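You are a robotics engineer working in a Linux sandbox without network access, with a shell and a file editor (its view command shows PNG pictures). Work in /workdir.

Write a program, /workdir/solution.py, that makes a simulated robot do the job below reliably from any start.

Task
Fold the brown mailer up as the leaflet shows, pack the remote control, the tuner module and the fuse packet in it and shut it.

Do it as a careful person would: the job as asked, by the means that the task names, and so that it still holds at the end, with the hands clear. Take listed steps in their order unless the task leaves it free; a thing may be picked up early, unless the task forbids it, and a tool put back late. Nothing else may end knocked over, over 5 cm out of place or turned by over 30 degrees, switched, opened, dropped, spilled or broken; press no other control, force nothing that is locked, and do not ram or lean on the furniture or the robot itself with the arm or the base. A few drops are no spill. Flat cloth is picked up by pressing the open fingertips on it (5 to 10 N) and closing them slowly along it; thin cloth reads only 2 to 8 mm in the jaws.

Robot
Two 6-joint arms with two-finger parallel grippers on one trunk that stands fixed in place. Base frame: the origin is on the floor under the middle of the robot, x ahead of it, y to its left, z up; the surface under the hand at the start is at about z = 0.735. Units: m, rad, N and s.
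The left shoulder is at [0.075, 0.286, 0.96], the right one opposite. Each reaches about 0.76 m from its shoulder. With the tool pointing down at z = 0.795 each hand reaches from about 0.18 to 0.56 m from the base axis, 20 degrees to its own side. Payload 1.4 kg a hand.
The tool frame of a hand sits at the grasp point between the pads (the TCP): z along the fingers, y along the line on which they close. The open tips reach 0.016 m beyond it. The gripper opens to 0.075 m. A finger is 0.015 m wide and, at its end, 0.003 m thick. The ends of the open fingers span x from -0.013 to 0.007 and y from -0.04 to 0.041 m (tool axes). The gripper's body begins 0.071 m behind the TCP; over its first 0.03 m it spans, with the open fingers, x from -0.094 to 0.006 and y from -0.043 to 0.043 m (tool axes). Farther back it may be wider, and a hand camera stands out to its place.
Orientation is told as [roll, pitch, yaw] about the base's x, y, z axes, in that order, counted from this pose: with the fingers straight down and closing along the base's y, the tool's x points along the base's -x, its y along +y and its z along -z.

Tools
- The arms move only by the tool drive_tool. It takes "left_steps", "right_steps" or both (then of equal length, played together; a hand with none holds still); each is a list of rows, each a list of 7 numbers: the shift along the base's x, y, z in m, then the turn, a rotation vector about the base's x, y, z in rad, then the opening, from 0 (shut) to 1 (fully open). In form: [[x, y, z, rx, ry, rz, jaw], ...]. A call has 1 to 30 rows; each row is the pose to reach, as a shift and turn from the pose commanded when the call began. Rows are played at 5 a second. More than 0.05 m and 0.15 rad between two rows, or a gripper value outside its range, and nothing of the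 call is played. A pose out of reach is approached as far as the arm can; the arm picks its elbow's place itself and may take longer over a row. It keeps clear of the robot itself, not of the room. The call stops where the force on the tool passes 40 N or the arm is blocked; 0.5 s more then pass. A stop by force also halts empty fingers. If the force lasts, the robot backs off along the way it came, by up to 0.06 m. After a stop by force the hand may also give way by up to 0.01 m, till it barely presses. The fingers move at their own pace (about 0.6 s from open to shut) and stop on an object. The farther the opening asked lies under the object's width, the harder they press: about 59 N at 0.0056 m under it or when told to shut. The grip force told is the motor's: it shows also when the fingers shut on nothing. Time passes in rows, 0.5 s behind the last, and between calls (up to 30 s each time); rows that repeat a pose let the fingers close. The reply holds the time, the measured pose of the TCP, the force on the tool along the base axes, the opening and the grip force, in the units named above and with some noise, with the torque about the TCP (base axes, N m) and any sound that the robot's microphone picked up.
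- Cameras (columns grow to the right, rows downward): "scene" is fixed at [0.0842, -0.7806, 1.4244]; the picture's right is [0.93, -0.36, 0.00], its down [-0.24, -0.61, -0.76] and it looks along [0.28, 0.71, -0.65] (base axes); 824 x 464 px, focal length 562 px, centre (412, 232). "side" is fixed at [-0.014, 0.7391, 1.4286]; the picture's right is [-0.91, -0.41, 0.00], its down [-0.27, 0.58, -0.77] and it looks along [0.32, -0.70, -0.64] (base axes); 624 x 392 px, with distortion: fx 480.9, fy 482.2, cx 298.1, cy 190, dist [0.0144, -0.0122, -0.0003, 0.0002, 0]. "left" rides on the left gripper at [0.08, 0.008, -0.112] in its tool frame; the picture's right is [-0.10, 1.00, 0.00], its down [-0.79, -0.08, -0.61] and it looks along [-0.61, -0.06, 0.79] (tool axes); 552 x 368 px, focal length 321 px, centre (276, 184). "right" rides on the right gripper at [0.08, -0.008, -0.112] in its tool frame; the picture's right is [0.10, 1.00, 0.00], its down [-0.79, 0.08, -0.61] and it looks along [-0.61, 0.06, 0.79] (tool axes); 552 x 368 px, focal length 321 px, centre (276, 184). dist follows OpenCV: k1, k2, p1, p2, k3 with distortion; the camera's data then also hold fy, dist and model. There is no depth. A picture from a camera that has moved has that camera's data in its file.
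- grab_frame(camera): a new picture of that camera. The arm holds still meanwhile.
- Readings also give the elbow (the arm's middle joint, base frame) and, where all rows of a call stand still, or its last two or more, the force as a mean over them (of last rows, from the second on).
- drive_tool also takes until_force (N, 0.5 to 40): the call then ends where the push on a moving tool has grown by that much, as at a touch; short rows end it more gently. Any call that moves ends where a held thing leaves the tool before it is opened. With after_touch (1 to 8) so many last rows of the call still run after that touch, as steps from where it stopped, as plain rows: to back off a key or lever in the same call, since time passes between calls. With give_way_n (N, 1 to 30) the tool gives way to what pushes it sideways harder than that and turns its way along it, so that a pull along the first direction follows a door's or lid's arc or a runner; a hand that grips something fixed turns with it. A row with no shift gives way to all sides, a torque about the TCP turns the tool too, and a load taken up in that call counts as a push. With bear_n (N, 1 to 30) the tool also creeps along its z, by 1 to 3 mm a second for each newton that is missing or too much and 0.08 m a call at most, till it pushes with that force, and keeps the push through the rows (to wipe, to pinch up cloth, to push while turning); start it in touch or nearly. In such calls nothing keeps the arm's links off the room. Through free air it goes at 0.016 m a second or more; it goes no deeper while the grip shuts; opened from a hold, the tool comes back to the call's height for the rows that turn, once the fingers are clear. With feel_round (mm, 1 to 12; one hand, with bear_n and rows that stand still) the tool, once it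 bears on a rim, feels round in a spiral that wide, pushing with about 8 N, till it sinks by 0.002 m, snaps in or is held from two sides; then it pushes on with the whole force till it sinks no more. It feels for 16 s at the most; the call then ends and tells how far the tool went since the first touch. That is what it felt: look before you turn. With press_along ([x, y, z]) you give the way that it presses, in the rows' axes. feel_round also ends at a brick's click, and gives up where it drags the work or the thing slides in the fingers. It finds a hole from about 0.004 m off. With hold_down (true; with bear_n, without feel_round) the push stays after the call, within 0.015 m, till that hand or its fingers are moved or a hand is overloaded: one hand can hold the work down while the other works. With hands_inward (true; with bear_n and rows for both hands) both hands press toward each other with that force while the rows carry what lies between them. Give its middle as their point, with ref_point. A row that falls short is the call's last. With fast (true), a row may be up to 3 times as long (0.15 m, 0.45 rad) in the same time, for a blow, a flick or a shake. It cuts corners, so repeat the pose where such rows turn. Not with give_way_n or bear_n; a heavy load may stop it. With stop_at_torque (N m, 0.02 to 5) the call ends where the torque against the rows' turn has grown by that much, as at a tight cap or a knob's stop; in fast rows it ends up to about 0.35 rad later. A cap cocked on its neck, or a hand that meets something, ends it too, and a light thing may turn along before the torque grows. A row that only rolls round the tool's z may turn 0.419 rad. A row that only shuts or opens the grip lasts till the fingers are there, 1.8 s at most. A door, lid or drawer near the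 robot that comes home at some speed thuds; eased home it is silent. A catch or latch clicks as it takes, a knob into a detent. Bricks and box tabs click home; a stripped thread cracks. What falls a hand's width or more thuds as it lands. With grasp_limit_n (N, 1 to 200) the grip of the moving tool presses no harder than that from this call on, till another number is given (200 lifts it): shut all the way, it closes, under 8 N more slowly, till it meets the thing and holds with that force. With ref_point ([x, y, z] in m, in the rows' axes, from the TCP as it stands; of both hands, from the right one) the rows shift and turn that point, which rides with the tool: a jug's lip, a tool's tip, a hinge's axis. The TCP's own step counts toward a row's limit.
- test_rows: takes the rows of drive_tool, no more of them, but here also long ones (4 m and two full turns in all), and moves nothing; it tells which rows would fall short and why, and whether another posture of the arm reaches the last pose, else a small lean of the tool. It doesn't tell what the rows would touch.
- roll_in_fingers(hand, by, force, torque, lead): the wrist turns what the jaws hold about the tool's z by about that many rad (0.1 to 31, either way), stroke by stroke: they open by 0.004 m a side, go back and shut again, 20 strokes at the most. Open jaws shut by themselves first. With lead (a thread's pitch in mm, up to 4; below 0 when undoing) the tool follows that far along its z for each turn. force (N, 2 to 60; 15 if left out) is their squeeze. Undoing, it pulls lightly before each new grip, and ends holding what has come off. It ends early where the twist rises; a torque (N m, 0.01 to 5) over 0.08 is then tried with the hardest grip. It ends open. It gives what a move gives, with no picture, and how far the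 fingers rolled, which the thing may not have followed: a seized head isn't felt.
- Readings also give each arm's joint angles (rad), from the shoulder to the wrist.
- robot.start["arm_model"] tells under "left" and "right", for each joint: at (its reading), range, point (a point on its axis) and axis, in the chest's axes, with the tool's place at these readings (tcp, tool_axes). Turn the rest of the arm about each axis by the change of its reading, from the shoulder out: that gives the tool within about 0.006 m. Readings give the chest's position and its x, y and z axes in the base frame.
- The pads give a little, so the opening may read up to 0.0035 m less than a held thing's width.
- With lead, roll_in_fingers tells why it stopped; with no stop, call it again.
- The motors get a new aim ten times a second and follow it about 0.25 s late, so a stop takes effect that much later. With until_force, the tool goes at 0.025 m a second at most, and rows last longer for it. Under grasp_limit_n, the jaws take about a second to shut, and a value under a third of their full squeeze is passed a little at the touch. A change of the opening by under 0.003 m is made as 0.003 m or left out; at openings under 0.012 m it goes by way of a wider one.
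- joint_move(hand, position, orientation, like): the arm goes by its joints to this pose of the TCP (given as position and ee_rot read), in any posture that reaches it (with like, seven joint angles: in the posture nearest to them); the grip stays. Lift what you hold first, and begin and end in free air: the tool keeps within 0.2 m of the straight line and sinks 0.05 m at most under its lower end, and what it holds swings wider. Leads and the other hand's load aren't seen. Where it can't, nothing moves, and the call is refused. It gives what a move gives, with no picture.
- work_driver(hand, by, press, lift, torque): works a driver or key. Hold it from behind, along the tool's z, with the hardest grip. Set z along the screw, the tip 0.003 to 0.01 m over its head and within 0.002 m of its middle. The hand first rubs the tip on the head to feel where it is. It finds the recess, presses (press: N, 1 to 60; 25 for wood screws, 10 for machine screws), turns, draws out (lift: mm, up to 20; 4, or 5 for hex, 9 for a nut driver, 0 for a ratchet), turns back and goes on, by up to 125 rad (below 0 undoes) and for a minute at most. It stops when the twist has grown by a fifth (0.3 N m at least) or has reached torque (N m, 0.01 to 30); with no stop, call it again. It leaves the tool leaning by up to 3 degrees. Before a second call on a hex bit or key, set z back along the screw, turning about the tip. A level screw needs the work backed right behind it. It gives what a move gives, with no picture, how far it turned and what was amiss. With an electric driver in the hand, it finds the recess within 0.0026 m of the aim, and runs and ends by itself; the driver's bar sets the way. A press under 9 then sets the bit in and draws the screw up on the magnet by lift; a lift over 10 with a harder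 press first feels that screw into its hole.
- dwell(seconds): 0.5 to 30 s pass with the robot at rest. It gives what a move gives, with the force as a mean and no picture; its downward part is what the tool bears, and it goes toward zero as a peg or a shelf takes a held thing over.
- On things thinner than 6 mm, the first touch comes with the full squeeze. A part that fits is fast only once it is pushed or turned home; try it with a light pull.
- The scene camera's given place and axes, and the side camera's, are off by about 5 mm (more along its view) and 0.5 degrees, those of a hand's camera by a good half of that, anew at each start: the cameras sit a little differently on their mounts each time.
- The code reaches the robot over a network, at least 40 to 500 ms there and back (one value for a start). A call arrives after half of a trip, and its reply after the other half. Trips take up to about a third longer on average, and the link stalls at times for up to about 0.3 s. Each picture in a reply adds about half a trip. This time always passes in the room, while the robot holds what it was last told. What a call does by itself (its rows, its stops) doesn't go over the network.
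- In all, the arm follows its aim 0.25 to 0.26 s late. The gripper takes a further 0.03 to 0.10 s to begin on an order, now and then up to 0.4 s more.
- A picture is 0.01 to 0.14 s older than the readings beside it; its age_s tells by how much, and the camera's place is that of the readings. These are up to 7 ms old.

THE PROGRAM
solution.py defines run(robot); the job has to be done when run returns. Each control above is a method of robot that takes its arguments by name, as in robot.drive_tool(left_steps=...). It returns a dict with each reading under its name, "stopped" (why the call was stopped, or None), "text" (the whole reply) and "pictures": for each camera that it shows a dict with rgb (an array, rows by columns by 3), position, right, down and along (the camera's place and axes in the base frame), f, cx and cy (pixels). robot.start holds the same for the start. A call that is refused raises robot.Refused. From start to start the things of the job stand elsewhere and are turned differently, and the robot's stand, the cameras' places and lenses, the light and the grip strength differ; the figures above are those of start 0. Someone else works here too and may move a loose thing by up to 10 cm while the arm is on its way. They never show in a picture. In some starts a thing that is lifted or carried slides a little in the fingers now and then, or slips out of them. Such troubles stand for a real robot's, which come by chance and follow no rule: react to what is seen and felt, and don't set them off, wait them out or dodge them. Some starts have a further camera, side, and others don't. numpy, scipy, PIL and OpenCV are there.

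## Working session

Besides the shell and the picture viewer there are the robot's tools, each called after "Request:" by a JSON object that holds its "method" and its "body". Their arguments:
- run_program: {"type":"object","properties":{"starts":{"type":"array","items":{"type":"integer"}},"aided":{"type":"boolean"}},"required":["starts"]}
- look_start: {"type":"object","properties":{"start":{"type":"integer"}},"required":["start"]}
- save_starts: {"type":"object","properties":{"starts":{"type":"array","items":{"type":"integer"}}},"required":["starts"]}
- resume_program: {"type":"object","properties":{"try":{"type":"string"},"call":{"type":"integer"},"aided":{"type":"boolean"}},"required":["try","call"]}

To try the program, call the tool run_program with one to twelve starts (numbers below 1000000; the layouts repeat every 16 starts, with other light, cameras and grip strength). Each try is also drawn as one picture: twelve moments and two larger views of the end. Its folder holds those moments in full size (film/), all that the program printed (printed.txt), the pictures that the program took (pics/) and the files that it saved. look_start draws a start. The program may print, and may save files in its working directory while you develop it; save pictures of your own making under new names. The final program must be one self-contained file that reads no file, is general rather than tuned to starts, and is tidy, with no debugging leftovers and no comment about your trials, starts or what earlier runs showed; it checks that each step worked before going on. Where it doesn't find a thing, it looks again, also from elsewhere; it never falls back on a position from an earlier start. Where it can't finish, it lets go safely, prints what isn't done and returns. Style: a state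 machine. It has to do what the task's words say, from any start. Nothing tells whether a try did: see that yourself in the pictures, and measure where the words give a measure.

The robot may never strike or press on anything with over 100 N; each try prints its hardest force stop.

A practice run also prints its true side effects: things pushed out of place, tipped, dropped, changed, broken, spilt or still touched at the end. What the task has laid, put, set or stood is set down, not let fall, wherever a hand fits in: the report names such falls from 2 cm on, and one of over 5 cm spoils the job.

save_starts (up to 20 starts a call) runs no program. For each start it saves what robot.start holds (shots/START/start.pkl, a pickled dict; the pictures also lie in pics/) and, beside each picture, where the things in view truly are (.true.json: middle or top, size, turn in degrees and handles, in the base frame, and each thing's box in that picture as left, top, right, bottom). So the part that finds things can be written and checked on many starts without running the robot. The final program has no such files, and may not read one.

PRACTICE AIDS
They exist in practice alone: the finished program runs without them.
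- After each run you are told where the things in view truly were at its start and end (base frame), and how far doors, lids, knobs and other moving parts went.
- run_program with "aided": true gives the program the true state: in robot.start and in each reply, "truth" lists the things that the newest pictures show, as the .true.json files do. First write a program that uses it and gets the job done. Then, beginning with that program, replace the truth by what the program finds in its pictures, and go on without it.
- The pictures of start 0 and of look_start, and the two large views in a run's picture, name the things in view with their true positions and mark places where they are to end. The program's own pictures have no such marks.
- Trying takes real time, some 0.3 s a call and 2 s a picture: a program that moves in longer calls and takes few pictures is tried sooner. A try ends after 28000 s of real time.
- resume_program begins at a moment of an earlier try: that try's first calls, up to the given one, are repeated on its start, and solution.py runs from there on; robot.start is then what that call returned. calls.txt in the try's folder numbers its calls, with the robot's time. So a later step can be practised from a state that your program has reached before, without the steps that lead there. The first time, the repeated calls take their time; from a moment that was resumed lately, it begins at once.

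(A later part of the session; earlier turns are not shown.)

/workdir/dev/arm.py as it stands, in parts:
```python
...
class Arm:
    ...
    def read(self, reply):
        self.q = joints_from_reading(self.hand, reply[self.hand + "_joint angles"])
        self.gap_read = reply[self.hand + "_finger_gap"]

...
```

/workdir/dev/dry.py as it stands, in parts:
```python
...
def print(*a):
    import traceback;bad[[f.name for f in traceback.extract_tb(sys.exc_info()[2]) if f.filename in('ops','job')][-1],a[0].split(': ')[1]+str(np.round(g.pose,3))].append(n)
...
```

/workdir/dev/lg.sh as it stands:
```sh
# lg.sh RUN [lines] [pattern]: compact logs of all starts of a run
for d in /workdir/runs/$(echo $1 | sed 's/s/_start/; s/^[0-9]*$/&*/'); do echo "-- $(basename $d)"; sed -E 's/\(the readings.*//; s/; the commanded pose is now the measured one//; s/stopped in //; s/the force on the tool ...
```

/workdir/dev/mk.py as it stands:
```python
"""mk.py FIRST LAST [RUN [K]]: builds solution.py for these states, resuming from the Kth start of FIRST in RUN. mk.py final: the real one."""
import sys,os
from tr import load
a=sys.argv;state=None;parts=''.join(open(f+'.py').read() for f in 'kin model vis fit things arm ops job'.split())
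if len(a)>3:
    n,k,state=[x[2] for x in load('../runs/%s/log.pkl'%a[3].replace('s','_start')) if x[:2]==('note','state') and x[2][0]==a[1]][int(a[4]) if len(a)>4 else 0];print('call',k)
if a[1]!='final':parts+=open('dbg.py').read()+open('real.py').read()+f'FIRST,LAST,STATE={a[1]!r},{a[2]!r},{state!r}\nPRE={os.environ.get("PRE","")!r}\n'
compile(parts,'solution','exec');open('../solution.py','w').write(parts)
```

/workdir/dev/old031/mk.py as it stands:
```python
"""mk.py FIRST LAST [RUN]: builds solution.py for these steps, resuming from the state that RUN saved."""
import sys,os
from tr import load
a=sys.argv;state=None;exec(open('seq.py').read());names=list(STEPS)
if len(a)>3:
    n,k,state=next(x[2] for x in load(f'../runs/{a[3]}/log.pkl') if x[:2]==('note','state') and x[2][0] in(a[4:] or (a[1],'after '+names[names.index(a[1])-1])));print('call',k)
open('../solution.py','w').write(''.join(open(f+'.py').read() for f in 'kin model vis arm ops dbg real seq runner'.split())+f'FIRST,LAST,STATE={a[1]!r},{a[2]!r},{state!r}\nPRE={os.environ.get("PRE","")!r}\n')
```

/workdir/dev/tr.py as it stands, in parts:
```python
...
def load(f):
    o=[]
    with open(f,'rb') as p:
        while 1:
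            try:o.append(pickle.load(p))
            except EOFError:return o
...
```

```bash
cd /workdir/dev; python3 mk.py final; sh lg.sh 042s302 16; for s in 300 301 303 305 306 307 308 309; do echo "== $s"; sed -n '/== shut/,$p' ../runs/042_start$s/log.txt | grep -v '==' | sed -E 's/\?[lr]w[-+][0-9]+//g' | cut -c1-110 | head -14; done
```

```text
-- 042_start302
381 !  heard: click, click
394 release (408,-23,-1) li=89 lt=90 lo=90 lfe=90
394 find remo 0.56 (-2,-3)-0 at(-29,364)
401 find remo 0.11 (-3,2)-0 at(-31,369)
422 find remo 0.07 (-1,-3)1 at(6,0)
422 find tune 0.56 (-5,5)-0 at(180,-302)
432 find tune 0.11 (-9,-7)-0 at(208,-244)
434 find tune 0.11 (-5,-1)-0 at(213,-236)
457 lay (291,107,-28)  q0.13 ?x+95 ?y-112 ?yaw+26
462 find tune 0.07 None
462 find fuse 0.56 (-1,2)0 at(167,-508)
462 TROUBLE packing the three things: the left hand does not reach [0.354 0.338 0.931] ['pack', 'pick', 'park']
466 TROUBLE packing the three things: the left hand does not reach [0.354 0.338 0.931] ['park', 'move', 'stretch']
468 TROUBLE packing the three things: the left hand does not reach [0.376 0.326 0.931] ['park', 'move', 'stretch']
470 TROUBLE packing the three things: the left hand does not reach [0.398 0.314 0.931] ['park', 'move', 'stretch']
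470 END pack
== 300
735 see_lid (391,-1,1) lid=51 flap=51 
746 TROUBLE shutting the lid: the jaws have missed the card ['shut', 'reopen', 'take_flap']
759 work (391,-1,1) lid=47 flap=65 
765 see_lid (391,-1,1)   
776 TROUBLE shutting the lid: the jaws have missed the card ['shut', 'reopen', 'take_flap']
789 work (392,-1,1)   
796 see_lid (392,-1,1)  
796 TROUBLE shutting the lid: the lid does not stay shut ['shut']
807 work (392,-1,1)  
813 see_lid (392,-1,1) 
813 TROUBLE shutting the lid: the lid does not stay shut ['shut']
813 END shut
== 301
576 see_lid (392,1,1) back=91 lid=50 
587 TROUBLE shutting the lid: the jaws have missed the card ['shut', 'reopen', 'take_flap']
595 work (393,1,2) lid=46 flap=65 
599 see_lid (393,1,2)  
609 TROUBLE shutting the lid: the jaws have missed the card ['shut', 'reopen', 'take_flap']
618 work (393,-0,2)  
621 see_lid (393,-0,2) 
621 TROUBLE shutting the lid: the lid does not stay shut ['shut']
628 work (393,-0,2) 
631 see_lid (393,-0,2) 
631 TROUBLE shutting the lid: the lid does not stay shut ['shut']
631 END shut
== 303
683 see_lid (399,8,-2) back=91 lid=51 flap=48  
694 TROUBLE shutting the lid: the jaws have missed the card ['shut', 'reopen', 'take_flap']
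704 work (400,9,-2) lid=48 flap=61  
708 see_lid (400,9,-2)   
719 TROUBLE shutting the lid: the jaws have missed the card ['shut', 'reopen', 'take_flap']
729 work (401,9,-3)   
734 see_lid (401,9,-3)   
734 TROUBLE shutting the lid: the lid does not stay shut ['shut']
742 work (401,9,-3)  q0.67 
747 see_lid (401,9,-3)  
747 TROUBLE shutting the lid: the lid does not stay shut ['shut']
747 END shut
== 305
663 see_lid (389,-26,2) lid=50  
674 TROUBLE shutting the lid: the jaws have missed the card ['shut', 'reopen', 'take_flap']
682 work (388,-24,3) lid=46 flap=66 
686 see_lid (388,-24,3) 
696 TROUBLE shutting the lid: the jaws have missed the card ['shut', 'reopen', 'take_flap']
706 work (387,-22,3)  
710 see_lid (387,-22,3) 
710 TROUBLE shutting the lid: the lid does not stay shut ['shut']
718 work (387,-22,3)  
721 see_lid (387,-22,3)  
721 TROUBLE shutting the lid: the lid does not stay shut ['shut']
721 END shut
== 306
731 see_lid (390,-26,-1) front=91 lid=51  
742 TROUBLE shutting the lid: the jaws have missed the card ['shut', 'reopen', 'take_flap']
753 work (389,-24,-1) lid=44 flap=67 
758 see_lid (389,-24,-1)  
769 TROUBLE shutting the lid: the jaws have missed the card ['shut', 'reopen', 'take_flap']
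780 work (388,-21,-1) lid=40 
786 see_lid (388,-21,-1)  
786 TROUBLE shutting the lid: the lid does not stay shut ['shut']
795 work (388,-21,-1)  
800 see_lid (388,-21,-1)  
800 TROUBLE shutting the lid: the lid does not stay shut ['shut']
800 END shut
== 307
634 see_lid (332,33,19) lid=15 flap=58 q0.21 ?x+42 ?yaw-21 ?lid+61 ?flap-23  
640 see_lid (332,33,19) 
665 reopen (333,30,19) lid=1 flap=55
672 tuck (333,30,19) lid=8 flap=125
688 see_lid (333,30,19) lid=91 flap=88 q0.62 ?lid+12
692 see_lid (333,30,19)  q0.65 
692 END done
== 308
647 see_lid (382,-7,-8) lid=50 
658 TROUBLE shutting the lid: the jaws have missed the card ['shut', 'reopen', 'take_flap']
667 work (382,-7,-8) lid=45 flap=66  
672 see_lid (382,-7,-8)   
682 TROUBLE shutting the lid: the jaws have missed the card ['shut', 'reopen', 'take_flap']
693 work (382,-7,-8)  
697 see_lid (382,-7,-8)  
697 TROUBLE shutting the lid: the lid does not stay shut ['shut']
705 work (382,-7,-8)  
709 see_lid (382,-7,-8)  
709 TROUBLE shutting the lid: the lid does not stay shut ['shut']
709 END shut
== 309
682 see_lid (398,-2,2) lid=51 
694 TROUBLE shutting the lid: the jaws have missed the card ['shut', 'reopen', 'take_flap']
704 work (399,-2,2) lid=46 flap=68  
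709 see_lid (399,-2,2)   
720 TROUBLE shutting the lid: the jaws have missed the card ['shut', 'reopen', 'take_flap']
731 work (399,-3,2)  
736 see_lid (399,-3,2) 
736 TROUBLE shutting the lid: the lid does not stay shut ['shut']
746 work (399,-3,2) 
751 see_lid (399,-3,2) 
751 TROUBLE shutting the lid: the lid does not stay shut ['shut']
751 END shut
```

```bash
cd /workdir/dev; cat mv.py tr.py | cut -c1-260; ls ../runs/042_start302/film; python3 - <<'E'
from tr import *
import numpy as np
for f in 'kin model'.split():exec(open(f+'.py').read())
for n,k,r in load('../runs/042_start302/log.pkl'):
    if n in('drive_tool','joint_move') and 420<r['t']<458:
        print(n,round(r['t'],1),len(k.get('right_steps',[])),np.round(r['right_position'],3),np.round(r['right_ee_rot'],2),np.round(r['right_contact_force']),r['right_finger_gap'],np.round(r['right_joint angles'],2),r['stopped'],[l for l in r['text'].split('\n') if not l.startswith(('t:','left_','right_','chest','stop'))])
E
```

```text
"""mv.py RUN:t ...: the pictures of the look nearest to these times, one row each."""
from tr import *
rows=[];C={}
for a in sys.argv[1:]:
    d,T=a.split(':');d=d.replace('s','_start');P=[];t=0
    for n,k,r in C.setdefault(d,load('../runs/'+d+'/log.pkl')):
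        if n=='grab_frame':P.append((t,k['camera'],r['pictures'][k['camera']]['rgb']))
        elif n!='note':t=r.get('t') or t
    row=[]
    for cam in('scene','left','right'):
        t,c,im=min((p for p in P if p[1]==cam),key=lambda p:abs(p[0]+1.5-float(T)))
        im=cv2.resize(im[60:360,190:640] if cam=='scene' else im,(420,280),interpolation=cv2.INTER_AREA)[...,::-1];im=np.clip(im*(215/np.percentile(im,97)),0,255).astype(np.uint8).copy();cv2.putText(im,'%s %.0f %s'%(d[9:],t,c),(4,14),0,.5,(0,255,255),1);row.ap
    rows.append(np.hstack(row))
cv2.imwrite('../v.png',np.vstack(rows))
import pickle,glob,sys,numpy as np
from kin import *
np.set_printoptions(precision=0,suppress=True,linewidth=200)
def load(f):
    o=[]
    with open(f,'rb') as p:
        while 1:
            try:o.append(pickle.load(p))
            except EOFError:return o
def calls(d):
    cmd={};q={}
    for n,k,r in load(d+'/log.pkl'):
        if n in('note','grab_frame','test_rows'):continue
        new={h:joints_from_reading(h,r[h+'_joint angles']) for h in HANDS}
        if n=='joint_move': cmd[k['hand']]=(np.array(k['position']),Rot.from_euler('xyz',k['orientation']).as_matrix()@DOWN)
        if n=='drive_tool':
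            for h in HANDS:
                if h+'_steps' in k:
                    p0,R0=cmd[h];P=[(p0+s[:3],rexp(s[3:6])@R0) for s in k[h+'_steps']]
                    bad=r['stopped'] or 'out of reach' in r['text']
                    if not bad: yield h,q[h],np.array([ik(h,*cmd[h])]+[ik(h,*x) for x in P]),new[h],r
                    cmd[h]=fk(h,new[h]) if bad else P[-1]
        q=new
if __name__=='__main__':
  for d in sys.argv[1:]:
    for h,q0,C,q1,r in calls(d):
        pts,ax,p,R=chain(h,q1)
        print('%3.0f'%r['t'],h[0],'cmd-q',(C[-1]-q1)*1e3,'last',(C[-1]-C[-2])*1e3,'moved',(q1-q0)*1e3,'g',gravity_torque(pts,ax,R)[1:5]*10,'z%.0f'%((p[2]-.761)*1e3),np.array(r['left_contact_force']),np.array(r['left_position'])*1e3)
00_0s.png
01_33s.png
02_71s.png
03_109s.png
04_150s.png
05_204s.png
06_280s.png
07_324s.png
08_375s.png
09_421s.png
10_455s.png
11_470s.png
drive_tool 420.5 0 [ 0. -0.  1.] [-0. -1.  1.] [ 2. -0.  0.] 0.075 [-0. -0.  0.  2.  1.  1. -1.] None ["left joints allow a turn about the tool's z of: [0.698, -3.491]"]
drive_tool 426.0 0 [ 0. -0.  1.] [-0. -1.  1.] [ 1. -0.  1.] 0.075 [-0. -0.  0.  2.  1.  1. -1.] None ["left joints allow a turn about the tool's z of: [0.698, -3.491]"]
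drive_tool 427.3 3 [ 0. -0.  1.] [-0. -1.  1.] [-1.  2. -1.] 0.075 [-0.  0.  0.  2.  1.  1. -2.] None ["right joints allow a turn about the tool's z of: [4.014, -0.175]"]
drive_tool 431.8 19 [ 1. -0.  1.] [-0. -0. -1.] [-5. -1. -1.] 0.075 [0. 1. 0. 1. 1. 2. 1.] None ["right joints allow a turn about the tool's z of: [1.047, -2.967]"]
drive_tool 433.6 5 [ 1. -0.  1.] [-0. -1. -1.] [-4. -2. -1.] 0.075 [0. 1. 0. 1. 1. 2. 1.] None ["right joints allow a turn about the tool's z of: [0.873, -3.316]"]
drive_tool 437.9 15 [ 1. -0.  1.] [-0. -1. -1.] [ 1.  0. -2.] 0.0451 [0. 1. 0. 1. 1. 2. 1.] None ["right joints allow a turn about the tool's z of: [0.873, -0.698]"]
drive_tool 443.1 23 [ 0. -0.  1.] [-0.  0.  2.] [ 3.  0. -1.] 0.0451 [ 0.  0.  0.  2.  1.  2. -1.] None ["right joints allow a turn about the tool's z of: [3.491, -0.698]"]
drive_tool 445.9 11 [ 0. -0.  1.] [-0.  0.  2.] [-3. -5. -1.] 0.0451 [ 1.  1.  0.  1.  1.  2. -1.] None ["right joints allow a turn about the tool's z of: [2.793, -1.396]"]
drive_tool 448.3 9 [ 0. -0.  1.] [-0.  0.  2.] [-1.  2.  6.] 0.0451 [ 1.  1.  0.  1.  1.  2. -1.] None ["right joints allow a turn about the tool's z of: [2.793, -1.222]"]
drive_tool 451.7 13 [ 0. -0.  1.] [-0.  0.  2.] [2. 1. 1.] 0.0552 [ 1.  0.  0.  2.  1.  2. -1.] None ["right joints allow a turn about the tool's z of: [3.142, -1.047]"]
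drive_tool 454.9 13 [ 0. -0.  1.] [-0. -1.  1.] [ 2. -0. -0.] 0.075 [-0. -0.  0.  2.  1.  1. -1.] None ["right joints allow a turn about the tool's z of: [3.84, -0.524]"]
```

```bash
cd /workdir/dev; cat > /tmp/a.py <<'E'
import sys;sys.path.insert(0,'/workdir/dev')
from tr import *
np.set_printoptions(precision=3)
for n,k,r in load('../runs/042_start302/log.pkl'):
    if n=='note':continue
    t=r.get('t',None)
    if t:T=t
    if 415<T<458:
        tr={x['name']:x for x in r.get('truth',[])}
        s=' '.join('%s%s/%.0f'%(a[:3],np.array(tr[a]['centre']),tr[a]['yaw']) for a in('brown mailer','tuner module') if a in tr)
        if n=='drive_tool':print(round(T,1),np.array(r['right_position']),np.round(r['right_contact_force']),s)
        else:print('   ',n,k,s)
E
python3 /tmp/a.py; python3 mv.py 042s302:422 042s302:457
```

```text
Traceback (most recent call last):
  File "/tmp/a.py", line 8, in <module>
    if 415<T<458:
           ^
NameError: name 'T' is not defined. Did you mean: 't'?
```

View /workdir/v.png

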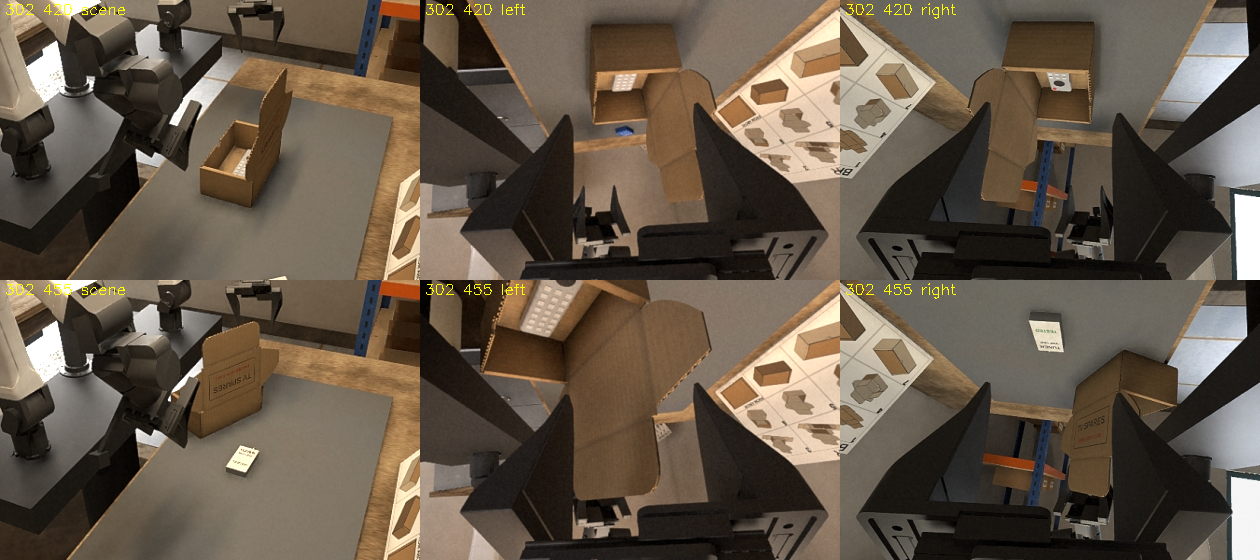

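```bash
cd /workdir/dev; sed -i 's/^for n,k,r/T=0\nfor n,k,r/' /tmp/a.py; python3 /tmp/a.py | cut -c1-150; grep -n "def hide_gripper" -A28 vis.py; cat dry.py | cut -c1-250; grep -n "def clearance" -A22 sur.py | cut -c1-220
```

```text
417.9 [ 0.341 -0.267  0.946] [ 2. -1.  1.] bro[ 0.395 -0.026  0.747]/-91 tun[ 0.579 -0.333  0.754]/-142
420.5 [ 0.341 -0.267  0.945] [ 2. -0.  0.] bro[ 0.395 -0.026  0.747]/-91 tun[ 0.579 -0.333  0.754]/-142
    grab_frame {'camera': 'left'} bro[ 0.395 -0.026  0.747]/-91 tun[ 0.579 -0.333  0.754]/-142
    grab_frame {'camera': 'right'} bro[ 0.395 -0.026  0.747]/-91 tun[ 0.579 -0.333  0.754]/-142
    grab_frame {'camera': 'scene'} bro[ 0.395 -0.026  0.747]/-91 tun[ 0.579 -0.333  0.754]/-142
    grab_frame {'camera': 'side'} bro[ 0.395 -0.026  0.747]/-91 tun[ 0.579 -0.333  0.754]/-142
    dwell {'seconds': 0.5} bro[ 0.395 -0.026  0.747]/-91 tun[ 0.579 -0.333  0.754]/-142
    grab_frame {'camera': 'left'} bro[ 0.395 -0.026  0.747]/-91 tun[ 0.579 -0.333  0.754]/-142
    grab_frame {'camera': 'right'} bro[ 0.395 -0.026  0.747]/-91 tun[ 0.579 -0.333  0.754]/-142
    grab_frame {'camera': 'scene'} bro[ 0.395 -0.026  0.747]/-91 tun[ 0.579 -0.333  0.754]/-142
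    grab_frame {'camera': 'side'} bro[ 0.395 -0.026  0.747]/-91 tun[ 0.579 -0.333  0.754]/-142
    grab_frame {'camera': 'left'} bro[ 0.395 -0.026  0.747]/-91 tun[ 0.579 -0.333  0.754]/-142
    grab_frame {'camera': 'right'} bro[ 0.395 -0.026  0.747]/-91 tun[ 0.579 -0.333  0.754]/-142
    grab_frame {'camera': 'scene'} bro[ 0.395 -0.026  0.747]/-91 tun[ 0.579 -0.333  0.754]/-142
    grab_frame {'camera': 'side'} bro[ 0.395 -0.026  0.747]/-91 tun[ 0.579 -0.333  0.754]/-142
426.0 [ 0.341 -0.267  0.945] [ 1. -0.  1.] bro[ 0.395 -0.026  0.747]/-91 tun[ 0.579 -0.333  0.754]/-142
427.3 [ 0.365 -0.321  0.909] [-1.  2. -1.] bro[ 0.395 -0.026  0.747]/-91 tun[ 0.579 -0.333  0.754]/-142
431.8 [ 0.553 -0.301  0.83 ] [-5. -1. -1.] bro[ 0.395 -0.026  0.747]/-91 tun[ 0.597 -0.294  0.754]/-148
    grab_frame {'camera': 'right'} bro[ 0.395 -0.026  0.747]/-91 tun[ 0.611 -0.263  0.754]/-148
433.6 [ 0.568 -0.222  0.817] [-4. -2. -1.] bro[ 0.395 -0.026  0.747]/-91 tun[ 0.612 -0.262  0.754]/-148
    grab_frame {'camera': 'right'} bro[ 0.395 -0.026  0.747]/-91 tun[ 0.612 -0.262  0.754]/-148
437.9 [ 0.6   -0.259  0.779] [ 1.  0. -2.] bro[ 0.395 -0.026  0.747]/-91 tun[ 0.605 -0.265  0.771]/-148
443.1 [ 0.362 -0.298  0.869] [ 3.  0. -1.] bro[ 0.347 -0.039  0.747]/-122 tun[ 0.362 -0.303  0.86 ]/-1
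445.9 [ 0.388 -0.021  0.855] [-3. -5. -1.] bro[0.287 0.104 0.748]/-116 tun[ 0.391 -0.024  0.843]/-1
448.3 [ 0.402 -0.023  0.795] [-1.  2.  6.] bro[0.287 0.104 0.747]/-116 tun[ 0.402 -0.026  0.784]/0
451.7 [ 0.363 -0.172  0.881] [2. 1. 1.] bro[0.282 0.103 0.747]/-118 tun[ 0.409 -0.052  0.754]/-2
454.9 [ 0.338 -0.265  0.947] [ 2. -0. -0.] bro[0.282 0.103 0.747]/-118 tun[ 0.409 -0.052  0.754]/-2
    grab_frame {'camera': 'left'} bro[0.282 0.103 0.747]/-118 tun[ 0.409 -0.052  0.754]/-2
    grab_frame {'camera': 'right'} bro[0.282 0.103 0.747]/-118 tun[ 0.409 -0.052  0.754]/-2
    grab_frame {'camera': 'scene'} bro[0.282 0.103 0.747]/-118 tun[ 0.409 -0.052  0.754]/-2
    grab_frame {'camera': 'side'} bro[0.282 0.103 0.747]/-118 tun[ 0.409 -0.052  0.754]/-2
    dwell {'seconds': 0.5} bro[0.282 0.103 0.747]/-118 tun[ 0.409 -0.052  0.754]/-2
55:    def hide_gripper(self, p, R, gap, margin):
56-        for s in (1, -1):
57-            for part in FINGER:
58-                self.hide(((part + [0, gap / 2, 0]) * [1, s, 1]) @ R.T + p, margin)
59-        self.hide(PALM @ R.T + p, margin)
60-
61-    def hide_arm(self, joints, axes, p, R):
62-        for a, b, radius in ((joints[1], joints[2], 0.06), (joints[2], joints[3], 0.06), (joints[3], joints[4], 0.05),
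63-                             (joints[4], joints[4] + 0.07 * axes[4], 0.042),
64-                             (joints[4], joints[4] + 0.06 * R[:, 2], 0.042),
65-                             (p + R @ [-0.02, 0, -0.125], p + R @ [0.08, 0, -0.125], 0.014),
66-                             (p + R @ [0.08, 0, -0.12], p + R @ [0.09, 0, -0.128], 0.027)):
67-            self.hide(np.vstack([a + radius * BALL, b + radius * BALL]))
68-
69-
70-def outline_points():
71-    """Points along the flat blank's rim with their outward normals, without the narrow cuts."""
72-    points, normals = [], []
73-    for s in (1, -1):
74-        rim = OUTLINE * [1, s]
75-        for a, b in zip(rim[:-1], rim[1:]):
76-            length, t = np.linalg.norm(b - a), unit(b - a)
77-            for u in np.arange(0.003, length - 0.002, 0.004):
78-                p = a + t * u
79-                if not (0.056 < abs(p[0]) < 0.0605 and abs(p[1]) < 0.152):
80-                    points.append([p[0], p[1], CARD])
81-                    normals.append([-s * t[1], s * t[0], 0])
82-    return np.array(points), np.array(normals)
83-
"""dry.py [N]: kinematic dry run of all layouts with N samples of arm errors: reach troubles, joint limits, clearance."""
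exec(open('cl.py').read())
import inspect,collections
E=pickle.load(open('/tmp/errors.pkl','rb'));M=np.array([-1,1,1,1,-1,-1,1,-1,1]+[1]*6);rng=np.random.default_rng(int(sys.argv[2]) if len(sys.argv)>2 else 0)
pool=[e['left'] for e in E]+[e['right']*M for e in E];bad=collections.defaultdict(list)
def where():return next(f.function for f in inspect.stack(0) if f.filename in('ops','job') )
class G(Rig):
    def resync(s,h):s.arms[h].unsure=False
    def views(s,*a):return []
    def look(s,c):return None
    def play(s,plan,moving):
        w=where()
        for k,(h,a) in enumerate(s.arms.items()):
            a.command=a.q=a.aim;a.gap_read=a.gap
            if a in moving:
                m=np.minimum(plan[:,k,:6]-Q_LOW,Q_HIGH-plan[:,k,:6]).min(0)
                if m.min()<.0125:bad[w,'limit J%d'%(m.argmin()+1)].append(n)
        if w!='park' or s.begun:
          for row in plan[::3]:
            for k,v in clearance(dict(zip(HANDS,row[:,:6]))).items():
                if v<0:bad[w,k.split('-')[-1]].append(n)
        s.begun=True;s.heard='click'
class J(Job):
    def see(s,bent=(),*a):
        s.angles.update(bent)
        if 'front' in bent and bent['front']<30:s.angles['front']+=bent['front']>9 and 8
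    def check_card(s,h):pass
    def feels(s,*a):return True
    def in_tray(s,*a):return None
    def locate(s,v,name,*a,**k):t=T[name];return np.array([*t['centre'][:2],BOARD_Z+.002])+shift[name],np.radians(t['yaw']+90)
TRIES=1
def print(*a):
    import traceback;bad[[f.name for f in traceback.extract_tb(sys.exc_info()[2]) if f.filename in('ops','job')][-1],a[0].split(': ')[1]+str(np.round(g.pose,3))].append(n)
for n in range(16):
  T=layout(n)
  for k in range(int(sys.argv[1])):
    g=G(Fake);g.begun=False;Fake.Refused=KeyError;j=J(g);g.pose=np.array([*T['brown mailer']['centre'][:2],0])+rng.standard_normal(3)*[.007,.007,.015]
    g.board=BOARD+g.pose;shift={t:np.append(rng.uniform(-.05,.05,2),0)*float(os.environ.get('SH',0)) for t in THINGS}
    for h,a in g.arms.items():a.errors=pool[rng.integers(20)]*(M if h=='right' else 1)
    j.park(HANDS,0);j.work('place_blank')
import builtins
for k,v in sorted(bad.items()):builtins.print(k,dict(collections.Counter(v)))
42:def clearance(cmd):
43-    B={h:balls(h,cmd[h]) for h in HANDS};o={}
44-    for h,(P,r) in B.items():o[h+'-body']=min((np.hypot(np.maximum(P[:,0]-.14,0),np.maximum(abs(P[:,2]-.825)-.03,0))-r).min(),(np.hypot(P[:,0],P[:,1])-.06-r).min())
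45-    (P,r),(Q,t)=B.values();o['arms']=(np.linalg.norm(P[:,None]-Q,axis=2)-r[:,None]-t).min()
46-    return o
47-class Sim:
48-    Refused=KeyError
49-    def __init__(s,n=0,mu=eval(os.environ.get('MU','(.75,.8,.75)')),k=float(os.environ.get('K',.6)),seed=0,click=.05,shift=None):
50-        T=layout(n);s.rng=np.random.default_rng(seed);s.k=k;s.click=click
51-        if shift is not None:
52-            d=np.array(shift)-T['brown mailer']['centre'][:2]
53-            for t in T.values():
54-                if 'centre' in t:t['centre'][:2]=(t['centre'][:2]+d).tolist()
55-        s.m=m=mujoco.MjModel.from_xml_string(xml(T,mu));s.d=d=mujoco.MjData(m)
56-        s.start=pickle.load(open(f'/workdir/shots/{n%16}/start.pkl','rb'))
57-        s.qa={h:m.joint(h+'0').qposadr[0] for h in HANDS};s.va={h:m.joint(h+'0').dofadr[0] for h in HANDS};s.ua={'left':0,'right':7}
58-        s.cn=list(LONG);s.cq=np.array([m.joint(n).qposadr[0] for n in s.cn]);s.cv=np.array([m.joint(n).dofadr[0] for n in s.cn]);s.latched=set()
59-        s.cj=np.array([m.joint(n).id for n in s.cn]);s.peak=np.full(len(s.cn),.173)
60-        s.My=np.array([k*np.ptp(PANELS[n][3]@PANELS[n][2])*(2.9 if 'top' in n else 2.4) for n in s.cn]);m.dof_damping[s.cv]=.02*s.My
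61-        s.cmd={};s.gap={};s.fr={h:1+.12*s.rng.standard_normal(6) for h in HANDS};s.frames=[];s.every=0;s.touch=set();s.views=[(-125,35,.55)];s.sound=''
62-        for h in HANDS:s.put(h,joints_from_reading(h,s.start[h+'_joint angles']),.075)
63-        s.hist=[];s.wait(.2);s.start.update(s.reply())
64-    def put(s,h,q,g):
```

```bash
cd /workdir/dev; mkdir -p old042; cp kin.py model.py vis.py fit.py things.py arm.py ops.py job.py old042/; sed -n 1,54p vis.py; grep -n "def chain" -A22 kin.py; grep -n "Q_LOW\|Q_HIGH" kin.py; cat cl.py | cut -c1-200; grep -n "THINGS =" -A4 things.py
```

```text
# ---------------------------------------------------------------- pictures of the flat blank
BOARD_Z = 0.746
BOARD = np.array([(-0.148, -0.4, 0), (0.308, -0.4, 0), (0.308, 0.4, 0), (-0.148, 0.4, 0)])
CARD = 0.003
OUTLINE = 1e-3 * np.array([
    (-127, 11), (-127, 95), (-124, 95), (-124, 121), (-109, 146), (-62, 146), (-59, 143), (-59, 98), (-57, 98),
    (-57, 169), (-52.7, 169), (-52.7, 176), (-50, 244), (-39, 244), (-38, 247), (-20, 247), (-19, 244), (19, 244),
    (20, 247), (38, 247), (39, 244), (50, 244), (52.7, 176), (52.7, 169), (57, 169), (57, 98), (59, 98), (59, 143),
    (62, 146), (109, 146), (124, 121), (124, 95), (127, 95), (129, 88), (131.5, 102), (138, 115), (155, 135),
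    (176, 149), (207, 149), (230, 87), (237, 87), (237, 83), (283, 83), (295, 78), (301, 65), (301, 0)])
FINGER_CUTS = 1e-3 * np.array([[(x, y, z) for x in (9, back) for y in (-1, thick)] for z, back, thick in
                               ((15, -6, 2), (-15, -19, 8), (-53, -45, 23), (-75, -70, 24))])
FINGER = np.concatenate([FINGER_CUTS[:-1], FINGER_CUTS[1:]], axis=1)
BALL = np.array([unit(np.subtract(d, 1)) for d in np.ndindex(3, 3, 3) if d != (1, 1, 1)])
PALM = 1e-3 * np.array([(x, y, z) for x in (12, -94) for y in (-62, 62) for z in (-64, -100)])
SEEN_TIP = np.array([0.0055, 0.0380, 0.0125])


class View:
    """A picture with its camera, and which of its pixels are free of the robot's own parts."""

    def __init__(self, picture):
        self.rgb = picture["rgb"]
        self.C = np.array(picture["position"], float)
        u, _, v = np.linalg.svd(np.array([picture["right"], picture["down"], picture["along"]], float).T)
        self.R = u @ v
        self.f = np.array([picture["f"], picture.get("fy", picture["f"])], float)
        self.c = np.array([picture["cx"], picture["cy"]], float) - 0.5
        self.dist = np.array(picture.get("dist", np.zeros(5)), float)
        self.smooth = cv2.GaussianBlur(self.rgb.astype(np.float32), (0, 0), 0.7)
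        self.brown = self.smooth[..., 0] - self.smooth[..., 2]
        self.log = np.log(self.smooth + 10)
        self.tint = self.log[..., 0] - self.log[..., 2]
        self.free = np.ones(self.rgb.shape[:2], np.float32)
        self.grey = self.board = self.loose = self.q = None

    def project(self, P):
        X = (P - self.C) @ self.R
        xy = X[..., :2] / np.maximum(X[..., 2:], 1e-3)
        r2 = np.minimum((xy ** 2).sum(-1, keepdims=True), 1.5)
        return xy * (1 + self.dist[0] * r2 + self.dist[1] * r2 ** 2) * self.f + self.c

    @staticmethod
    def sample(image, uv):
        return cv2.remap(image, np.clip(uv, -1e4, 1e4).astype(np.float32), None, cv2.INTER_LINEAR)

    def hide(self, points, margin=1):
        if ((points - self.C) @ self.R[:, 2]).max() > 0.03:
            hull = cv2.convexHull(np.clip(self.project(points), -5e3, 5e3).round().astype(np.int32))
            cv2.fillConvexPoly(self.free, hull, 0)
            cv2.polylines(self.free, [hull], True, 0, 2 * margin)

60:def chain(hand, q):
61-    """Points and axes of the six joints, and the tool's position and axes."""
62-    R1 = rz(q[0])
63-    p1 = np.array([0.06, 0.3 * SIDE[hand], 0.96])
64-    p2 = p1 + 0.02 * R1[:, 0]
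65-    p3 = p2 + R1 @ ry(q[1]) @ [0, 0, 0.264]
66-    p4 = p3 + R1 @ ry(q[1] + q[2]) @ [0.245, 0, 0.06]
67-    R4 = R1 @ ry(q[1] + q[2] + q[3])
68-    p5 = p4 - 0.074 * R4[:, 2]
69-    R5 = R4 @ rx(q[4])
70-    R = R5 @ rz(q[5]) @ DOWN
71-    axes = np.array([R1[:, 2], R1[:, 1], R1[:, 1], R1[:, 1], R4[:, 0], R5[:, 2]])
72-    return np.array([p1, p2, p3, p4, p5, p5]), axes, p5 + R @ WRIST_TO_TCP, R
73-
74-
75-def fk(hand, q):
76-    return chain(hand, q)[2:]
77-
78-
79-def ik(hand, p, R):
80-    """Joint angles for a TCP pose, or None where the arm is too short for it."""
81-    w = p - R @ WRIST_TO_TCP - [0.06, 0.3 * SIDE[hand], 0.96]
82-    q1 = np.arctan2(w[1], w[0])
19:Q_LOW = np.array([-2.58, -1.535, -1.15, -3.106, -1.535, -2.059])
20:Q_HIGH = np.array([2.58, 2.059, 1.483, -0.035, 1.535, 2.059])
from sur import *
for f in('vis','fit','things','arm','ops','job','dbg'):exec(compile(open(f'/workdir/dev/{f}.py').read(),f,'exec'))
class Fake:start=pickle.load(open('/workdir/shots/0/start.pkl','rb'))
g=Rig(Fake);j=Job(g)
def cmd(h,w,load=True):
    a=g.arms[h];w=w if h=='left' else w.mirrored();q,l,_=g.stretch(a,w,(a.aim,a.load,a.gap))[2];a.aim=q;a.heading*=0;return a.lead(q,l*load)
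4:THINGS = {"remote control": (0.041, 0.145, 0.013), "tuner module": (0.046, 0.082, 0.016),
5-          "fuse packet": (0.040, 0.062, 0.016)}
6-LAYER = 0.016
7-
8-
```

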